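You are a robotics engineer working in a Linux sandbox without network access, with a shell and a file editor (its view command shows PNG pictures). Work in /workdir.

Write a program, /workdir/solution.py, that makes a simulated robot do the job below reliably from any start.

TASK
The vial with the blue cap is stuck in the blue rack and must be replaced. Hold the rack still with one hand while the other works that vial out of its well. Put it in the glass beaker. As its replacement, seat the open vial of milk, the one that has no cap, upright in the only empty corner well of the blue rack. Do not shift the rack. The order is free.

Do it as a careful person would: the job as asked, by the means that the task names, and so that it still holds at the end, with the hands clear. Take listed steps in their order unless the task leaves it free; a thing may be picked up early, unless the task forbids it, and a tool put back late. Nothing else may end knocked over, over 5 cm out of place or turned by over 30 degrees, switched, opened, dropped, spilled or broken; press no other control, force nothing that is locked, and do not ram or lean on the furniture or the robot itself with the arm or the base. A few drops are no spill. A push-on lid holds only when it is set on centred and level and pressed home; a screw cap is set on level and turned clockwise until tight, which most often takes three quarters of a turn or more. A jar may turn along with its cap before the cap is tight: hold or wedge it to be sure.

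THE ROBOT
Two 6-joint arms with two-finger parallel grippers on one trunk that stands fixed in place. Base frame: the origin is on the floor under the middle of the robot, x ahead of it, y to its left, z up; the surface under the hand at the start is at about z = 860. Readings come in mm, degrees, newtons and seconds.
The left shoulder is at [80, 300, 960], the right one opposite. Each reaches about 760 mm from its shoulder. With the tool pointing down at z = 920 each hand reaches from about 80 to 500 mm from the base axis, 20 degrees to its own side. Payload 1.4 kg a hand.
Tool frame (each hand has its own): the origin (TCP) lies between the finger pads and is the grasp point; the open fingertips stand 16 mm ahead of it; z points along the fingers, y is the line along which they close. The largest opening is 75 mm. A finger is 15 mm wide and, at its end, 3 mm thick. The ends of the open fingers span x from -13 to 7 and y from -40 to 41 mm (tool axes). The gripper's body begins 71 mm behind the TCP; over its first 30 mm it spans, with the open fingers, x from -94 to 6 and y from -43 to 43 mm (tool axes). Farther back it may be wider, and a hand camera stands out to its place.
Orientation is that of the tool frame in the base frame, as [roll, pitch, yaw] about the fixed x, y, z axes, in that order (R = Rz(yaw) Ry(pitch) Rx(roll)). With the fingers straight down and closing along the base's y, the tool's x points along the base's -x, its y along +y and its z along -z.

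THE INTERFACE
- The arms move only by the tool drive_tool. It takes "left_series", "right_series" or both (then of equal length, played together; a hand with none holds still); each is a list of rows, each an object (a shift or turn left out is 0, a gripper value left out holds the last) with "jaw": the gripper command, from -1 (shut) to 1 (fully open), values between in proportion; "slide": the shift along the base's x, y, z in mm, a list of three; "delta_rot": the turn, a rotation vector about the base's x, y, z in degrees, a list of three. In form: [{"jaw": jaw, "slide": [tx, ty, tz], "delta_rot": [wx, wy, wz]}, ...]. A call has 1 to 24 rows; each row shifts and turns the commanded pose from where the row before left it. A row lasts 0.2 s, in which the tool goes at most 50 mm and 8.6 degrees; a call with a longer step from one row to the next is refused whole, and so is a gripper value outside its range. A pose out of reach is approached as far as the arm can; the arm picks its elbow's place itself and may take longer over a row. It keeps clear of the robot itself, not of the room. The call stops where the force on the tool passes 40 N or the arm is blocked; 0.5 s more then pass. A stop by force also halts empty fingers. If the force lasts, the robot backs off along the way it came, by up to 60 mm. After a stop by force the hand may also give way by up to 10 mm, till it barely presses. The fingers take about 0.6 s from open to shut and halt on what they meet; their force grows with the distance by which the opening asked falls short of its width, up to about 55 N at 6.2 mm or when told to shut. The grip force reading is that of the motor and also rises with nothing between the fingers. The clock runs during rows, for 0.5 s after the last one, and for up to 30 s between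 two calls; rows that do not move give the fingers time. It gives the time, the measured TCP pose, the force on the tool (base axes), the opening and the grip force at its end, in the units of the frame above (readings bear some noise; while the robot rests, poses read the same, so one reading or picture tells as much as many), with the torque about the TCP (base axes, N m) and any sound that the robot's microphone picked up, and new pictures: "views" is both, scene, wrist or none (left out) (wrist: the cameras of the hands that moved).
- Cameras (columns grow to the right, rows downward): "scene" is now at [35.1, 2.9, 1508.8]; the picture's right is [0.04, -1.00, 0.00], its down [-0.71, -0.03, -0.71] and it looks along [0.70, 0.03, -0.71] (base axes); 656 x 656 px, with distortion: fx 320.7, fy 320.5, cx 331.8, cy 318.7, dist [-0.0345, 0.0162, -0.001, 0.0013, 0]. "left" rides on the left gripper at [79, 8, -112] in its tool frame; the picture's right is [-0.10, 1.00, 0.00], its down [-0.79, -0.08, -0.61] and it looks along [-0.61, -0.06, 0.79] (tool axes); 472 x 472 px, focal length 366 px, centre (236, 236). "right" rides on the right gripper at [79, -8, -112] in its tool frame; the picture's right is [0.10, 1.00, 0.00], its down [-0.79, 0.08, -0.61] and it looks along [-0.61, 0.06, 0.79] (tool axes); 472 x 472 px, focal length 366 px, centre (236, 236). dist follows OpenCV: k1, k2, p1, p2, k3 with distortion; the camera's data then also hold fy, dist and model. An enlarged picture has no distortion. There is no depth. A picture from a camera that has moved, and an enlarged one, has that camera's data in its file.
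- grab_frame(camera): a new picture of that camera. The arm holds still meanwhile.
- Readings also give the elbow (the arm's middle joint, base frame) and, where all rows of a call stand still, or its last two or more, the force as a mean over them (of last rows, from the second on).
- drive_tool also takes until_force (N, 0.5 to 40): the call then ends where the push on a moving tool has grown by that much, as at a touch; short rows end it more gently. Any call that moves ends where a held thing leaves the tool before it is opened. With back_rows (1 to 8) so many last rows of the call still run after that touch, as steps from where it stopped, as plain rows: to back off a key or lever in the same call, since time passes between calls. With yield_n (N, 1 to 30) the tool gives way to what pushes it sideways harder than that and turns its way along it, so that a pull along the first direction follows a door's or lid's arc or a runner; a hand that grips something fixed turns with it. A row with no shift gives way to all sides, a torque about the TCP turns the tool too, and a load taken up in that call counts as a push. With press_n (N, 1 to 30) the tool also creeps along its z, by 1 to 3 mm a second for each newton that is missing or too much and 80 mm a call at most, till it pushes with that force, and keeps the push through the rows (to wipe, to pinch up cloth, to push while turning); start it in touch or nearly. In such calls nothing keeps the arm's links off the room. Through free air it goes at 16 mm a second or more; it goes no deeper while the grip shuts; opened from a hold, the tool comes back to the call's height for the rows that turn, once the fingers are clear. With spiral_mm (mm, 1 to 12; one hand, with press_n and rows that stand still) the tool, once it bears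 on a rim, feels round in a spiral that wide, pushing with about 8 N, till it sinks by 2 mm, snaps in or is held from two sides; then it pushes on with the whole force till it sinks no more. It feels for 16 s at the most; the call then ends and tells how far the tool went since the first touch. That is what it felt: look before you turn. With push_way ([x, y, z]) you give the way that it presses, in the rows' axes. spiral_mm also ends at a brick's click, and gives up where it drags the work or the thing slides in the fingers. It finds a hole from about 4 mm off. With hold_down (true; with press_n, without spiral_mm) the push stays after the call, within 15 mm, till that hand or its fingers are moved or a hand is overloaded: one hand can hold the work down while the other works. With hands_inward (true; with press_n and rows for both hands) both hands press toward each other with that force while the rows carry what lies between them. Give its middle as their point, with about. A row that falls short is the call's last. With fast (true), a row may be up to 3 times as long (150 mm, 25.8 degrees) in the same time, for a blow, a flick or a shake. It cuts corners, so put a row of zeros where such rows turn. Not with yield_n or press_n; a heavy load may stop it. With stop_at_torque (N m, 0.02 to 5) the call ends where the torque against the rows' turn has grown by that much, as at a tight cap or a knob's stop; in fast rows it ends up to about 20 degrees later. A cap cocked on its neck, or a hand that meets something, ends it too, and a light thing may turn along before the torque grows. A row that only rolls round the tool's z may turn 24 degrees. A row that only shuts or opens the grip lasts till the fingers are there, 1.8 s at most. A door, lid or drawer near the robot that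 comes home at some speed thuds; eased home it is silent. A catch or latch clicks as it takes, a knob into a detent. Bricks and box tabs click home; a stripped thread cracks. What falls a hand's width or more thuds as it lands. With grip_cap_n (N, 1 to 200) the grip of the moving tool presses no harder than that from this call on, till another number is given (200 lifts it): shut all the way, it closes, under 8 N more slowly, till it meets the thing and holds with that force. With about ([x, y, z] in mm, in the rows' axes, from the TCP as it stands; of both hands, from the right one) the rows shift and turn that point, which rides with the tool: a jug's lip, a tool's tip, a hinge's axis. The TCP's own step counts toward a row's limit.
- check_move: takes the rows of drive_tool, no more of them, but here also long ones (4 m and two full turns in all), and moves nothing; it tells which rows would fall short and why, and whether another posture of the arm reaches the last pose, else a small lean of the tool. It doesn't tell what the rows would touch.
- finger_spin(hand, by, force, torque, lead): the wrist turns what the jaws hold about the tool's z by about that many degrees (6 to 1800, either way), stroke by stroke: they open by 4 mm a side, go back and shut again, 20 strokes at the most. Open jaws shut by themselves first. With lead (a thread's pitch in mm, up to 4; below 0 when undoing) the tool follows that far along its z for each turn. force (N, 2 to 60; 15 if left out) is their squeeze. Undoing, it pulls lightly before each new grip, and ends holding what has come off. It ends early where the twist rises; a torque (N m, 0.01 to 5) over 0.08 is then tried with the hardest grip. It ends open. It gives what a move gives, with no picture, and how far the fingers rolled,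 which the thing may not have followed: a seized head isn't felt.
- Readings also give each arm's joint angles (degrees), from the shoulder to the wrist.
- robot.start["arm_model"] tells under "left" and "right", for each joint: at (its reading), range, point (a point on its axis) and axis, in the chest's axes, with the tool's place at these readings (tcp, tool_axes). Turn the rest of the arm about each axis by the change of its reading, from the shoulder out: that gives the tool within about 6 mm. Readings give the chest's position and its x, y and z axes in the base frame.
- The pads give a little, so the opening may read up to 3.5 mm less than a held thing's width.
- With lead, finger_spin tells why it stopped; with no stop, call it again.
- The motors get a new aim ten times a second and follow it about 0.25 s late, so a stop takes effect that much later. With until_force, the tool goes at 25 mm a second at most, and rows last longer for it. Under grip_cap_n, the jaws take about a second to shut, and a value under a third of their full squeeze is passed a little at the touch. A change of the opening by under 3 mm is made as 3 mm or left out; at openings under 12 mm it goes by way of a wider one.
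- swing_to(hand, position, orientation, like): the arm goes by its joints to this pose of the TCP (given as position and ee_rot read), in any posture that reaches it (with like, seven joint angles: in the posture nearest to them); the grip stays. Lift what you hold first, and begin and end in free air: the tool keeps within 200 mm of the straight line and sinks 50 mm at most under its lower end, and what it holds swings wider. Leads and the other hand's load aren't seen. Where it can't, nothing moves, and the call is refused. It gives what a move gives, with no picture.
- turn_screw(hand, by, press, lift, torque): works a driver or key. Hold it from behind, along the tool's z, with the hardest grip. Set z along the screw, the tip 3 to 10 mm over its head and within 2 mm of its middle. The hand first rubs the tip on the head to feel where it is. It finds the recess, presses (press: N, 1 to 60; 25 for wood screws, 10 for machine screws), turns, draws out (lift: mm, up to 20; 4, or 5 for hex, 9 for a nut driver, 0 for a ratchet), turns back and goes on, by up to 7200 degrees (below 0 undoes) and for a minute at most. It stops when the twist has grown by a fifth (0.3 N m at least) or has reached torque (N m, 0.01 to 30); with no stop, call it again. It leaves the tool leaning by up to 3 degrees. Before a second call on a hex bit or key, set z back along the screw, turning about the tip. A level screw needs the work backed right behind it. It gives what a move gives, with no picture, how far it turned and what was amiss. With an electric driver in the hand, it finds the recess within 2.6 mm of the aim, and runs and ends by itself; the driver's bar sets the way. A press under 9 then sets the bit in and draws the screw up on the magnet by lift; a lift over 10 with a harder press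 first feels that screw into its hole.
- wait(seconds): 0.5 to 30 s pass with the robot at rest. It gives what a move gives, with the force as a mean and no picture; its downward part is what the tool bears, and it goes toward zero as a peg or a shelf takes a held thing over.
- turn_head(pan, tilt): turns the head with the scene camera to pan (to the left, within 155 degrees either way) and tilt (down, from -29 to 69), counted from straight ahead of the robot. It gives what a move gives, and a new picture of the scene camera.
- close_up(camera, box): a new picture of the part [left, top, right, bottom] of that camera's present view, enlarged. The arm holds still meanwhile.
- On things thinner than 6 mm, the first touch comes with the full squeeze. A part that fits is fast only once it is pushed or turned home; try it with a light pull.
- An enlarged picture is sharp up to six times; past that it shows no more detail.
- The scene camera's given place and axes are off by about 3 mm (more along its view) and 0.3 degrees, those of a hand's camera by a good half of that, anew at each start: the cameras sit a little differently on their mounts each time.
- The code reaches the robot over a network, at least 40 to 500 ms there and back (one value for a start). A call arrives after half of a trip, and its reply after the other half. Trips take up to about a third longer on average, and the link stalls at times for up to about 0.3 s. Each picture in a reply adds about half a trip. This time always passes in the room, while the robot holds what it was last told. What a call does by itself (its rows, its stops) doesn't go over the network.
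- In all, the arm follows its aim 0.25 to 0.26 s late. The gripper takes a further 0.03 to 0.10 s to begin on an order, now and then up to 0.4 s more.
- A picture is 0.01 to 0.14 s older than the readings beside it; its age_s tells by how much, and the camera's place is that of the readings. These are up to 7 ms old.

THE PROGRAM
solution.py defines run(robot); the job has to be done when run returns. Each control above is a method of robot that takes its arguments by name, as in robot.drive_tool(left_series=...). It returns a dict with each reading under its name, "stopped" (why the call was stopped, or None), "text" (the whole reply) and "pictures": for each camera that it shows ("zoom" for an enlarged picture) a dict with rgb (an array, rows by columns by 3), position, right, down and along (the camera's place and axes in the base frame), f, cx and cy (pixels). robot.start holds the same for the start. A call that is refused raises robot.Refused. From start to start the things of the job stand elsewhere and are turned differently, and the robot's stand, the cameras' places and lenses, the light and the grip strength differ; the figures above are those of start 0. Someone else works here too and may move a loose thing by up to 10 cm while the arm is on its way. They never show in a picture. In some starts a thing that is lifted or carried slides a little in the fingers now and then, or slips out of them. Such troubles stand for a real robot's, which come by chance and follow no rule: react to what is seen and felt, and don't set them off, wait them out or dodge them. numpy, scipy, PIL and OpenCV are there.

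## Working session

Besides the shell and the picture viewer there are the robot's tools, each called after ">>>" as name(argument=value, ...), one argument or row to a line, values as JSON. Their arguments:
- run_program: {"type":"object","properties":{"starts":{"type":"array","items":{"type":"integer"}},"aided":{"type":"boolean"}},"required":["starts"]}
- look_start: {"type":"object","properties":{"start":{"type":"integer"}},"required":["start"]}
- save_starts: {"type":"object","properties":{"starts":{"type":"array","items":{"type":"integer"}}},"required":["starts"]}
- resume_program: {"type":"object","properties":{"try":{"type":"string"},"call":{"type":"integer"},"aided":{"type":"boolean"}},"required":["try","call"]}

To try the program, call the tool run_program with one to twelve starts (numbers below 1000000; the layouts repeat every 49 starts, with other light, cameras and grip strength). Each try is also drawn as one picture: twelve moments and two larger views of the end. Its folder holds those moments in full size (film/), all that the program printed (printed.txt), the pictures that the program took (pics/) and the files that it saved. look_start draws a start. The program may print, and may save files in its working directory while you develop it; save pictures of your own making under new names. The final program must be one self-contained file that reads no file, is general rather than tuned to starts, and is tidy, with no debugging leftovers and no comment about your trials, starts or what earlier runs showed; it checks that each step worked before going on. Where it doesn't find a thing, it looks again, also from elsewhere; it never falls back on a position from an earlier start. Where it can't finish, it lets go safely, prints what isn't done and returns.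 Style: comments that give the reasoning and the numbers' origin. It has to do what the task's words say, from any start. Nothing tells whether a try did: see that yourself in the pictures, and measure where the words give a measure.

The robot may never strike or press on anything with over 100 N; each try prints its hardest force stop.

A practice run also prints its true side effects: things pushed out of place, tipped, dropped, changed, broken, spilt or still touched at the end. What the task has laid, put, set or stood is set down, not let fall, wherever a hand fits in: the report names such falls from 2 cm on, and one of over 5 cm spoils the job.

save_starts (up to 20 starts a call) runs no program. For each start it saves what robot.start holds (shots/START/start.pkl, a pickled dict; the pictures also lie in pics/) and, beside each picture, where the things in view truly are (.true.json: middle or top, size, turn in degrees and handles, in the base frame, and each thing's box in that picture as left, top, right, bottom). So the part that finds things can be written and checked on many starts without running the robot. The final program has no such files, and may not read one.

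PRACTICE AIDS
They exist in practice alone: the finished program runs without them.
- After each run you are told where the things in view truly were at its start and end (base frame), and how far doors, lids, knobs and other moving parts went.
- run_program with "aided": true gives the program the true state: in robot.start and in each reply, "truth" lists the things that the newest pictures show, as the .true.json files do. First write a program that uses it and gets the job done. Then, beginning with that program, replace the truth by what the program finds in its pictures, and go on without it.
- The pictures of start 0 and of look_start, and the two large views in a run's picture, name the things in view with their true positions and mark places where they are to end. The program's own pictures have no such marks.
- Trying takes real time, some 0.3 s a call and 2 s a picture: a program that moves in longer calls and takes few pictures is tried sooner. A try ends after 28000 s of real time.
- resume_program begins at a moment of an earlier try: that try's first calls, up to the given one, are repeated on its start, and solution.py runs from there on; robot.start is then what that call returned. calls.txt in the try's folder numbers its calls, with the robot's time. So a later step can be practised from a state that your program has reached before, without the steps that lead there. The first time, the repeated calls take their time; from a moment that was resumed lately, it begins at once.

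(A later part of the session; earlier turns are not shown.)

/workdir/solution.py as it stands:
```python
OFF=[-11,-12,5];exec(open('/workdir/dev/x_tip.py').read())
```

```bash
cd /workdir; ls; ls dev src; wc -l src/*.py; cat dev/build.sh; cat dev/sol_dbg.py; cat dev/ed.py
```

```text
dev
pics
runs
shots
solution.py
src
start0
dev:
__pycache__
a.png
allfit.py
b.png
base.py
build.sh
cal1.py
cal2.py
cal3.py
cat.py
chk.py
dbg.py
e1.py
ed.py
edges.json
edges.py
fallback_022.py
fallback_041.py
far.py
far2.py
far3.py
far4.py
fits.py
kin.py
lagstat.py
lay.py
lib.py
m1.png
m2.png
m3.png
m4.png
mkb.py
mont.py
neg.py
ov.py
replay.py
shots.py
sol_dbg.py
src_041
src_v1
t1.py
t2.py
t3.py
t4.py
t5.py
t6.py
t7.py
tab.py
tb.py
tb2.py
tb3.py
tb4.py
tcap.py
tglow.py
th.py
tplan.py
tr.sh
trim.py
trim2.py
trim3.py
tring.py
tslack.py
vis.py
wells.py
x_lift.py
x_pull.py
x_tip.py

src:
1_geometry.py
2_vision.py
3_plan.py
4_arm.py
5_job.py
  176 src/1_geometry.py
  434 src/2_vision.py
  279 src/3_plan.py
  280 src/4_arm.py
  539 src/5_job.py
 1708 total
#!/bin/bash
cd /workdir; cat src/*.py | grep -v '#DBG' > solution.py; python -c "import ast;ast.parse(open('solution.py').read())"; wc solution.py
exec(open('/workdir/dev/dbg.py').read())
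def edit(f, *pairs):
    f='/workdir/src/'+f+'.py' if '/' not in f else f
    s=open(f).read()
    for a,b in pairs:
        if isinstance(a,tuple):
            i=s.index(a[0]); j=s.index(a[1],i) if a[1] else len(s); s=s[:i]+b+s[j:]
        else:
            assert s.count(a)==1,(a,s.count(a)); s=s.replace(a,b)
    open(f,'w').write(s)
```

```bash
cd /workdir; cat src/5_job.py
```

```text
# ---------------------------------------------------------------------------------------------
# The job.
# ---------------------------------------------------------------------------------------------
HOLD_FORCE = 9.0        # N on the rack: well over the joints' friction, and what the soft arm can keep up
# N. Only the blue vial's cap stands out of the rack far enough to be gripped, and it is a push-on cap:
# held lightly, it swivels between the pads when the glass meets something, and is not prised off.
GRIP_FORCE = {"blue": 12, "milk": 30}
ORDER = ('milk', 'blue')  #DBG
ATTEMPTS = 8            # trips and fresh starts allowed for each vial
NAMES = {"blue": "blue-capped vial", "milk": "vial of milk", "beaker": "beaker"}


class Job:
    def __init__(self, robot):
        self.link, self.world = Link(robot), World()
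        self.arms = {hand: Arm(self.link, hand, self.world) for hand in SIDE}
        for hand, arm in self.arms.items():
            arm.partner = self.arms[OTHER[hand]]
        self.pan, self.overview = None, None    # where the head looks, and its picture from there
        self.corner = None                      # the well that the milk goes into
        self.pressing = {}                      # for a hand that holds the rack down, its command before it pressed
        self.parked = set()

    def carrier(self):
        return next((arm for arm in self.arms.values() if arm.load), None)

    # Looking with the head.

    def turn_head(self, pan):
        if pan != self.pan:
            self.pan, self.overview = pan, View(self.link.call("turn_head", pan=pan, tilt=48)["pictures"]["scene"])

    def close_up(self, xy, radius):
        """An enlarged picture, free of distortion, of what lies within a radius of a point."""
        point, size = at_height(xy, BENCH + 50), self.overview.rgb.shape[0]
        half = min(size // 2, radius * self.overview.f / ((point - self.overview.position) @ self.overview.axes[:, 2]))
        return self.link.close_up("scene", np.clip(self.overview.pixels(point), half, size - half), half)

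    def locate_rack(self, near):
        """Measure the rack's pose in a close-up and give that picture, or None if it is not there."""
        world, view = self.world, self.close_up(near, 260)
        found = find_rack(view)
        if found is None:
            return None
        world.rack_xy, yaw = found
        # The grid looks the same after half a turn; keep the wells' numbers as they were.
        world.rack_yaw = yaw if world.rack_yaw is None else world.rack_yaw + (yaw - world.rack_yaw + 90) % 180 - 90
        if world.contents is None:
            world.contents = read_wells(view, world)
        prior = np.diag(1 / np.array([8, 8, 0.3, 0.03, 0.03, 2]) ** 2)
        step, _, _, matched = fit_rack(view, world, at_height(world.rack_xy, RACK_TOP), np.zeros(6), prior, (5, 3, 2, 2))
        if matched > 100:
            world.rack_xy, world.rack_yaw = world.rack_xy - step[:2], world.rack_yaw - step[5]
        return view

    def survey(self):
        """Find the bench's edge, the rack and its empty corner well, turning the head till they show."""
        world = self.world
        for pan in (0, 15, -15, 30, -30, 50, -50):
            self.turn_head(pan)
            view = self.close_up((turn(2, pan) @ [560, 70, 0])[:2], 540)
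            rack, bench, world.contents = find_rack(view), survey_bench(view), None
            if rack and bench and self.locate_rack(rack[0]):
                corners = [k for k in CORNERS if world.contents[k] == EMPTY]
                if len(corners) == 1:
                    self.corner, (world.edge, world.spots) = corners[0], bench
                    return
        raise Hopeless("the blue rack with its one empty corner well was not found")

    def searches(self, last):
        """Pictures to search for a thing, each with the middle and half width of the area it covers."""
        if last is not None:
            yield self.close_up(last, 200), last, 150
        areas = np.array([[590.0, -180], [590, 130], [590, 440], [590, -480]])
        for near in areas[:2]:
            yield self.close_up(near, 300), near, 250
        for near in areas[::-1]:
            self.turn_head(round(np.degrees(np.arctan2(near[1], near[0]))))
            yield self.close_up(near, 300), near, 250
        for arm in self.arms.values():      # the hands see behind what hides it from the head
            if not arm.load:
                near = np.array([560.0, 100 * SIDE[arm.hand]]) if last is None else last
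                heading = bearing(arm.hand, near)
                self.parked.discard(arm.hand)
                arm.travel(shoulder(arm.hand) + turn(2, heading) @ [380, 0, 200], tool_axes(heading, 12))
                view = arm.corrected(arm.view())
                self.park(arm)
                yield view, near, 200

    def locate(self, name):
        """Find the beaker or a vial on the bench, and note where it stands; forget it if it is nowhere."""
        # Scores at which the search ends, and at which its best find is still worth a hand's closer look.
        find, sure, least = {"beaker": (find_beaker, 0.38, 0.3), "milk": (find_milk, 0.75, 0.62), "blue": (find_cap, 0.4, 0.3)}[name]
        pan, best, last = self.pan, None, self.world.standing.get(name, self.world.lost.get(name))
        for view, near, span in self.searches(last):
            xy, score = find(view, self.world, near, span)
            # Things are moved by 100 mm at most: a faint likeness farther off than that is something else.
            if score > sure or score > least and (last is None or length(xy - last) < 130):
                best, least = xy, score
            if score > sure:
                break
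        self.turn_head(pan)
        self.world.standing.pop(name, None)
        if best is None:
            self.world.lost[name] = last
        else:
            self.world.standing[name] = best

    def look_round(self):
        """See where everything is now: things get moved, and vials slip."""
        world, held = self.world, self.carrier() and self.carrier().load.vial
        view = self.locate_rack(world.rack_xy)
        if view is None and (rack := find_rack(self.close_up(world.rack_xy, 540))):
            view = self.locate_rack(rack[0])
        if view is None:
            raise Hopeless("the blue rack is no longer to be seen")
        self.locate("beaker")
        world.contents[(world.contents == BLUE) | (world.contents == MILK)] = EMPTY
        if held != "blue" and "blue" not in world.standing:
            world.contents[read_wells(view, world) == BLUE] = BLUE
        if held != "blue" and BLUE not in world.contents:
            self.locate("blue")
        if milk_seated(view, world, self.corner):
            world.contents[self.corner] = MILK
            world.standing.pop("milk", None)
        elif held != "milk":
            self.locate("milk")

    def delivered(self, vial):
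        if vial == "milk":
            return self.world.contents[self.corner] == MILK
        places = [self.world.standing.get(name) for name in ("blue", "beaker")]
        return all(xy is not None for xy in places) and length(places[0] - places[1]) < BEAKER_R - 8

    # Moving the hands.

    @staticmethod
    def parking_pose(hand, tilt=30.0):
        """High and to the side, out of the head camera's view of the bench."""
        heading = 37 * SIDE[hand]
        return shoulder(hand) + turn(2, heading) @ [300 + 3 * max(0, tilt - 30), 0, 120], tool_axes(heading, tilt)

    def rise(self, arm):
        """From the start pose: straight up past the things' tops, then to the side."""
        p, R = arm.aim
        arm.shift([0, 0, max(0, CAP_TOP + 25 - p[2])], pace=30)
        q, Q = self.parking_pose(arm.hand)
        arm.shift(q - arm.aim[0], to_rotvec(Q @ R.T), pace=30)
        self.parked.add(arm.hand)

    def withdraw(self):
        """Bring both hands out of the way from wherever they are; the one on the rack goes last."""
        for arm in sorted(self.arms.values(), key=lambda a: a.hand in self.pressing):
            if arm.hand in self.parked:
                continue
            if arm.hand in self.pressing:
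                self.let_go_of_rack(arm)
            elif arm.load and arm.held()[0][2] < CARRY_HEIGHT - 10:
                arm.shift((CARRY_HEIGHT + 8 - arm.held()[0][2]) * UP, pace=6)
            elif not arm.load and arm.pose()[0][2] < CAP_TOP + 20:
                self.back_off(arm)
            self.park(arm)

    def park(self, arm):
        arm.travel(*self.parking_pose(arm.hand, arm.grip().tilt if arm.load else 30))
        self.parked.add(arm.hand)
        if length(arm.lag()) > 15:      # not in free air, unless a stop has left the command elsewhere than noted
            arm.aim = arm.read()

    @staticmethod
    def back_off(arm):
        """Lift open fingers away. At first only up: the arm's weight makes the lift begin late."""
        z = arm.pose()[0][2]
        for _ in range(3):
            arm.shift(18 * UP, pace=4)
            if arm.pose()[0][2] > z + 5:
                break
        p, R = arm.pose()
        arm.shift(backed_off(p, R, 55.0, 0.3)[0] - p, pace=8)

    def calibrate(self, arm, p, R):
        """Look at the rack from near a pose, so that the hand knows where it truly is there."""
        def worth(shown, steepness):
            return 25 * np.minimum((shown * np.clip(steepness - 0.25, 0, 0.4) / 0.4).sum(1), 6)

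        wells = at_height(self.world.from_rack(WELLS[self.world.contents == EMPTY]), RACK_TOP)
        for pose in arm.lookouts(p, R, wells, worth):
            arm.travel(*pose, gap=None if arm.load else OPEN_GAP)
            if arm.learn(arm.view()):
                return
        raise Trouble(f"the {arm.hand} hand's camera could not make out the rack")

    def face(self, arm, p, R, place, radius, low, high):
        """Pictures from poses near a given one, where the hand's camera shows all of an upright cylinder."""
        if not arm.error.looks:
            self.calibrate(arm, *pressing_pose(self.world.rack_xy, bearing(arm.hand, self.world.rack_xy), 40, 30))
        points = np.vstack([at_height(place.xy + circle(6, radius), z) for z in (low, high)])
        for pose in arm.lookouts(p, R, points, lambda shown, steepness: 12 * shown.sum(1), (place.name,)):
            arm.travel(*pose, gap=None if arm.load else OPEN_GAP)
            yield arm.corrected(arm.view())

    def hold_rack(self, arm, xy, heading, tilt):
        """Set the shut fingertips on the rack's top and press down."""
        self.calibrate(arm, *pressing_pose(xy, heading, tilt))
        arm.travel(*pressing_pose(xy, heading, tilt, 34))
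        arm.learn(arm.view())
        arm.drive([], gap=0.0)
        arm.settle(*pressing_pose(xy, heading, tilt, 16), within=4)
        arm.settle(*pressing_pose(xy, heading, tilt, 6), within=2)
        arm.shift([0, 0, -8])
        self.pressing[arm.hand] = arm.aim
        arm.push(at_height(xy, RACK_TOP), -HOLD_FORCE * UP)

    def let_go_of_rack(self, arm):
        p, R = self.pressing[arm.hand]
        arm.shift(p - arm.aim[0], to_rotvec(R @ arm.aim[1].T), pace=12)
        del self.pressing[arm.hand]
        arm.shift(50 * UP, pace=8)

    @staticmethod
    def over(arm, place, heading, z):
        """The tool pose that has the vial's bottom at a height over a place, as it now sits in the hand."""
        grip = arm.grip()
        lost = arm.reach_lost(*holding_pose(grip, at_height(place.xy, z), heading, lean_needed(arm.hand, grip, place, heading, z)))
        R = tool_axes(heading, grip.tilt + lean_needed(arm.hand, grip, place, heading, z, lost))
        R = R @ from_rotvec(np.degrees(np.cross(arm.load.axis, UP @ tool_axes(0, grip.tilt))))
        return at_height(place.xy, z) - R @ arm.load.bottom, R

    @staticmethod
    def grasp(arm, vial, bottom):
        """Shut the fingers on an upright vial and note how it sits in them."""
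        arm.drive([], gap=0.0, rest=3, grip_cap_n=GRIP_FORCE[vial])
        if abs(arm.reading("finger_gap") - WIDTH[vial] + 1.5) > 3.5:
            arm.drive([], gap=OPEN_GAP, rest=2)
            raise Trouble(f"the fingers missed the {NAMES[vial]}")
        p, R = arm.pose()
        arm.load = Load(vial, (bottom - p) @ R * [1, 0, 1], UP @ R * [1, 0, 1])

    def release_height(self, arm, place, heading):
        """How low the vial, as it now sits in the hand, can go before the opened fingers lack room."""
        heights = place.floor + np.arange(2, FALLS[-1] + 3)
        joints = np.array([arm.joints(self.over(arm, place, heading, z)) for z in heights])
        clear = self.world.clearance(*arm_balls(arm.hand, joints, RELEASE_GAP[arm.load.vial]), (place.name,))
        return heights[np.argmax(np.minimum(clear, 0))]

    def let_go(self, arm, gap):
        arm.load = None
        arm.drive([], gap=gap, rest=2)
        self.back_off(arm)

    def raise_to(self, arm, trip, z, pace):
        """Follow the way up out of the trip's source, from wherever the vial is now."""
        now = arm.held()[0][2]
        steps = np.linspace(now, z, max(3, int(abs(z - now) / pace) + 1) + 1)
        poses = [self.over(arm, trip.source, trip.source_heading, h) for h in steps]
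        (p0, R0), (q, Q) = poses[0], arm.aim
        arm.drive([(q + p - p0, R @ R0.T @ Q) for p, R in poses[1:]])

    def steer(self, arm, place, heading, z):
        """One stride to a height, taking out part of what the vial is off a place. Gives the rise commanded."""
        slide, spin = arm.miss(*self.over(arm, place, heading, z))
        arm.shift(slide * [0.6, 0.6, 1], 0.6 * spin, pace=2.5)
        return slide[2]

    def lower(self, arm, place, heading, z, stride):
        """Lower the vial over a place, stride by stride. False if it meets something above that height."""
        owed = 0.0      # how far the command has gone down without the vial following
        while (now := arm.held()[0][2]) > z + 1.5:
            if owed > 10 and arm.lag()[2] > 15:     # the joints' friction alone holds the hand back by up to 11 mm
                return False
            rise = self.steer(arm, place, heading, max(now - np.clip(0.6 * (now - z), 4, stride), z - 1))
            owed = max(0.0, owed - rise - 2 * (now - arm.held()[0][2]))
        return True

    def work_loose(self, arm, well, heading):
        """Draw the vial up its well in short strides, steering it off the wall, on which its foot catches."""
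        for _ in range(30):
            if self.link.cap_off:
                self.press_cap_on(arm, well, heading)
            now = arm.held()[0][2]
            if now > RACK_TOP + 12:
                return
            if arm.lag()[2] < -45:      # a pull of 10 N: more would lift the rack against the other hand
                break
            self.steer(arm, well, heading, now + (4 if now < WELL_FLOOR + 20 else 12))
        raise Trouble("the blue-capped vial did not come out")

    def press_cap_on(self, arm, well, heading):
        """Put the cap back on its vial. A push slides the soft hand forward, so start short of the well."""
        for aside in (0, 1.5, -1.5, 0):
            short = well._replace(xy=well.xy + turn(2, heading)[:2, :2] @ [-4, aside])
            arm.settle(*self.over(arm, short, heading, WELL_FLOOR + 16), within=1.2, tries=8)
            for _ in range(9):
                arm.shift(-6 * UP, pace=1.5)
                if not self.link.cap_off:
                    return arm.slacken()
            arm.shift(54 * UP, pace=4)
        raise Hopeless("the blue cap came off and did not go back on")

    # The steps.

    def pull_out(self, trip, hold):
        """Work the blue vial out of its well while the other hand holds the rack down."""
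        arm, holder = self.arms[trip.hand], self.arms[OTHER[trip.hand]]
        bottom = at_height(trip.source.xy, WELL_FLOOR)
        p, R = holding_pose(trip.grip, bottom, trip.source_heading)
        self.parked.clear()
        self.hold_rack(holder, *hold)
        self.calibrate(arm, p, R)
        arm.travel(*backed_off(p, R, 40.0))
        arm.learn(arm.view())
        arm.settle(*backed_off(p, R, 12.0), within=4)
        arm.learn(arm.view())
        arm.settle(p + UP, R, within=2)
        self.grasp(arm, "blue", bottom)
        try:
            self.work_loose(arm, trip.source, trip.source_heading)
        except Trouble:
            arm.slacken()
            if arm.load:
                self.let_go(arm, OPEN_GAP)
            raise
        self.world.contents[trip.source.name] = EMPTY
        self.let_go_of_rack(holder)
        self.raise_to(arm, trip, CARRY_HEIGHT + 4, 6)
        self.park(holder)

    def pick_up(self, trip, vial):
        """Take a vial that stands on the bench, looking at it from ever nearer."""
        arm, bottom = self.arms[trip.hand], at_height(trip.source.xy, BENCH)
        self.parked.discard(arm.hand)
        views = self.face(arm, *holding_pose(trip.grip, bottom, trip.source_heading), trip.source, 24, BENCH + 5, BENCH + CAPPED_H)
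        for doubt, back, within in ((16, 28.0, 5), (8, 0.0, 2.5), (4, 0.0, 1.5)):
            fits = (fit_vial(view, vial, bottom, UP, doubt, 1) for view in views or [arm.corrected(arm.view())])
            # The hand's height is known to 10 mm: what fits only well above or below the bench is no vial.
            bottom = next((found for found, _, clarity in fits if clarity > CLEAR and abs(found[2] - BENCH) < 16), None)
            if bottom is None:
                raise Trouble(f"the {NAMES[vial]} is not where it was")
            p, R = backed_off(*holding_pose(trip.grip, bottom, trip.source_heading), back)
            if back:
                arm.travel(p, R)
            arm.settle(p, R, within=within)
            views = None
        self.grasp(arm, vial, bottom)
        del self.world.standing[vial]
        self.raise_to(arm, trip, CARRY_HEIGHT + 4, 7)

    def stand(self, arm, place, heading):
        """Stand the vial on the bench: lower it till it sinks no more."""
        vial = arm.load.vial
        arm.travel(*self.over(arm, place, heading, CARRY_HEIGHT + 4))
        arm.inspect_load()
        arm.settle(*self.over(arm, place, heading, BENCH + 50), within=10)
        arm.inspect_load()
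        arm.settle(*self.over(arm, place, heading, BENCH + 18), within=4)
        self.lower(arm, place, heading, BENCH - 16, 4)
        if arm.held()[0][2] > BENCH + 14:
            raise Trouble(f"the {NAMES[vial]} met something above the bench")
        arm.slacken()
        self.world.standing[vial] = arm.held()[0][:2]
        self.let_go(arm, WIDTH[vial] + 18)

    def put_in_beaker(self, arm, place, heading):
        """Lower the blue vial into the beaker as far as the fingers allow, keeping its rim in sight."""
        def sight(views, span, heights):
            for view in views:
                found, share = next(find_rims(view, place.xy, span, np.arange(-heights, heights + 1, 2.0) - 2))
                if share > 0.28:
                    return view.position, found
            raise Trouble("the beaker is not where it was")

        # From afar the rim's height and distance are easily confused: take only its direction, to
        # the height at which its dark line shows, and weigh that evenly with the head's measurement.
        eye, rim = sight(self.face(arm, *self.over(arm, place, heading, CARRY_HEIGHT), place, BEAKER_R + 6, BEAKER_RIM, BEAKER_RIM), 30, 10)
        seen = (eye + (rim - eye) * (BEAKER_RIM - 4 - eye[2]) / (rim - eye)[2])[:2]
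        if length(seen - place.xy) > 22:
            raise Trouble("the beaker is not where it was")
        place = self.world.beaker((seen + place.xy) / 2)
        arm.travel(*self.over(arm, place, heading, CARRY_HEIGHT))
        arm.inspect_load()
        arm.settle(*self.over(arm, place, heading, BEAKER_RIM + 6), within=4)
        if not self.lower(arm, place, heading, BEAKER_RIM - 30, 9):
            raise Trouble("the blue-capped vial did not go into the beaker")
        rim = sight([arm.corrected(arm.view())], 16, 6)[1]
        place = self.world.beaker(rim[:2] + 2 * turn(2, heading)[:2, 0])     # from close by it looks 2 mm too near
        arm.inspect_load()
        self.lower(arm, place, heading, self.release_height(arm, place, heading) + rim[2] - BEAKER_RIM, 10)
        arm.view()  #DBG
        arm.load, self.world.standing["blue"] = None, place.xy
        for gap in (RELEASE_GAP["blue"], RELEASE_GAP["blue"] - 4):
            arm.drive([], gap=gap, rest=2)
            arm.shift(34 * UP, pace=4)
            found, share = next(find_rims(arm.corrected(arm.view()), rim[:2], 14, rim[2] - BEAKER_RIM + np.arange(-6, 27, 2.0)))
            if share < 0.2 or found[2] < rim[2] + 9:
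                break
            arm.shift(-34 * UP, pace=4)     # the fingers have wedged in the rim and taken the beaker along
        self.back_off(arm)

    def seat(self, arm, place, heading):
        """Lower the milk into its well, which leaves it 1.5 mm of play, as far as the fingers allow."""
        self.calibrate(arm, *self.over(arm, place, heading, CARRY_HEIGHT))
        arm.inspect_load()
        arm.travel(*self.over(arm, place, heading, CARRY_HEIGHT))
        arm.settle(*self.over(arm, place, heading, RACK_TOP + 18), within=4)
        arm.learn(arm.view())
        for _ in range(3):
            arm.inspect_load()
            arm.settle(*self.over(arm, place, heading, RACK_TOP + 8), within=2)
            arm.learn(arm.view())
            arm.inspect_load()
            arm.settle(*self.over(arm, place, heading, RACK_TOP + 5), within=1.5, tries=3)
            if self.lower(arm, place, heading, RACK_TOP - 12, 4):
                break
            arm.shift(36 * UP, pace=5)      # it stands on the rim
        else:
            raise Trouble("the vial of milk did not go into its well")
        self.lower(arm, place, heading, self.release_height(arm, place, heading), 8)
        arm.view()  #DBG
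        self.let_go(arm, RELEASE_GAP["milk"])

    def tip_in(self, arm, place, heading):
        self.calibrate(arm, *self.over(arm, place, heading, CARRY_HEIGHT))
        arm.inspect_load()
        arm.travel(*self.over(arm, place, heading, CARRY_HEIGHT))
        arm.view()  #DBG
        arm.inspect_load()
        arm.settle(*self.over(arm, place, heading, RACK_TOP + 24), within=3)
        arm.view()  #DBG
        arm.inspect_load()
        print(arm.grip(), place.xy, arm.reach_lost(*arm.pose()), arm.joints())  #DBG
        arm.settle(*self.over(arm, place, heading, RACK_TOP + 12), within=1.5)
        arm.view()  #DBG
        arm.inspect_load()
        self.lower(arm, place, heading, RACK_TOP - 2, 4)
        arm.view()  #DBG
        print(arm.grip(), place.xy, arm.reach_lost(*arm.pose()), arm.joints())  #DBG
        arm.load = None
        arm.drive([], gap=RELEASE_GAP["milk"], rest=3)
        arm.view()  #DBG
        raise SystemError  #DBG

    # The plan.

    def routes(self, vial, source, held=None):
        if vial == "blue" and "beaker" not in self.world.standing:
            raise Trouble("the beaker was not found")
        goal = self.world.beaker() if vial == "blue" else self.world.well(self.corner)
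        routes = plan_routes(self.world, vial, source, goal, held)
        if not routes and vial == "milk":
            routes = plan_routes(self.world, vial, source, self.world.far_well(self.corner), held)
        if not routes:
            raise Trouble(f"no hand can bring the {NAMES[vial]} to its place")
        return routes

    @contextlib.contextmanager
    def visiting(self, hand, place, heading):
        """Note a visit that fails, so that the next plan tries another heading or the other hand."""
        try:
            yield
        except Trouble:
            self.world.setbacks.append((hand, place.xy, heading))
            raise

    def take(self, vial):
        """Get a vial into the hand from which its best route leads on. Gives that hand's trip."""
        world = self.world
        if vial in world.standing:
            trip = self.routes(vial, on_bench(vial, world.standing[vial]))[0][0]
            with self.visiting(trip.hand, trip.source, trip.source_heading):
                self.pick_up(trip, vial)
        elif vial == "blue" and BLUE in world.contents:
            routes = self.routes(vial, world.well(int(np.argmax(world.contents == BLUE))))
            firsts = filter(None, (next((r for r in routes if r[0].hand == hand), None) for hand in SIDE))
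            (trip, *_), hold = min(((r, plan_hold(world, r[0])) for r in firsts), key=lambda o: route_cost(o[0]) + o[1][0])
            if not np.isfinite(hold[0]):
                raise Trouble("no hand can hold the rack while the other pulls")
            with self.visiting(trip.hand, trip.source, trip.source_heading):
                self.pull_out(trip, hold[1:])
        else:
            raise Trouble(f"the {NAMES[vial]} is not seen standing anywhere")
        return trip

    def advance(self, vial):
        """Make one trip with a vial: to its goal, or to a place on the bench on the way there."""
        trip = None if self.carrier() else self.take(vial)
        arm = self.carrier()
        self.parked.discard(arm.hand)
        arm.inspect_load()
        if trip is None or np.abs(np.subtract(arm.grip(), trip.grip)).max() > 6:
            trip = self.routes(vial, None, (arm.hand, arm.grip()))[0][0]
        leave = self.stand if trip.goal.name == vial else self.put_in_beaker if vial == "blue" else self.seat
        leave = self.tip_in if trip.goal.far else leave
        with self.visiting(arm.hand, trip.goal, trip.goal_heading):
            leave(arm, trip.goal, trip.goal_heading)

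    def put_down(self):
        arm = self.carrier()
        self.parked.discard(arm.hand)
        self.stand(arm, *plan_put_down(self.world, arm.load.vial, arm.hand, arm.grip()))

    def attempt(self, step, *arguments):
        """Try a step; then, however it went, clear the hands and look at what has come of it."""
        for action in (lambda: step(*arguments), self.withdraw, self.withdraw, self.look_round):
            try:
                action()
            except Trouble as trouble:
                print(f"Setback: {trouble}.")

    def work(self):
        """Do the job. Gives what is not done."""
        try:
            for arm in self.arms.values():
                self.rise(arm)
            self.survey()
            rack = self.world.from_rack(PEGS)
            self.look_round()
            for vial in ORDER:
                for _ in range(ATTEMPTS):
                    if not self.delivered(vial):
                        self.attempt(self.advance, vial)
                for _ in range(2):
                    if self.carrier():
                        self.attempt(self.put_down)
        except (Trouble, Hopeless) as trouble:
            with contextlib.suppress(Trouble):
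                if self.carrier():
                    self.put_down()
                    self.withdraw()
            return [f"the vials are not exchanged, since {trouble}"]
        undone = [text for vial, text in (("blue", "the blue-capped vial is not in the beaker"),
                                          ("milk", "the vial of milk is not in the corner well")) if not self.delivered(vial)]
        undone += ["the blue cap has come off"] * self.link.cap_off
        shifted = length(self.world.from_rack(PEGS) - rack).max()
        return undone + [f"the rack has shifted by {shifted:.0f} mm"] * int(shifted > 8)


def run(robot):
    undone = Job(robot).work()
    print("Not done: " + "; ".join(undone) + "." if undone else "Done: both vials are seen in their places.")
```

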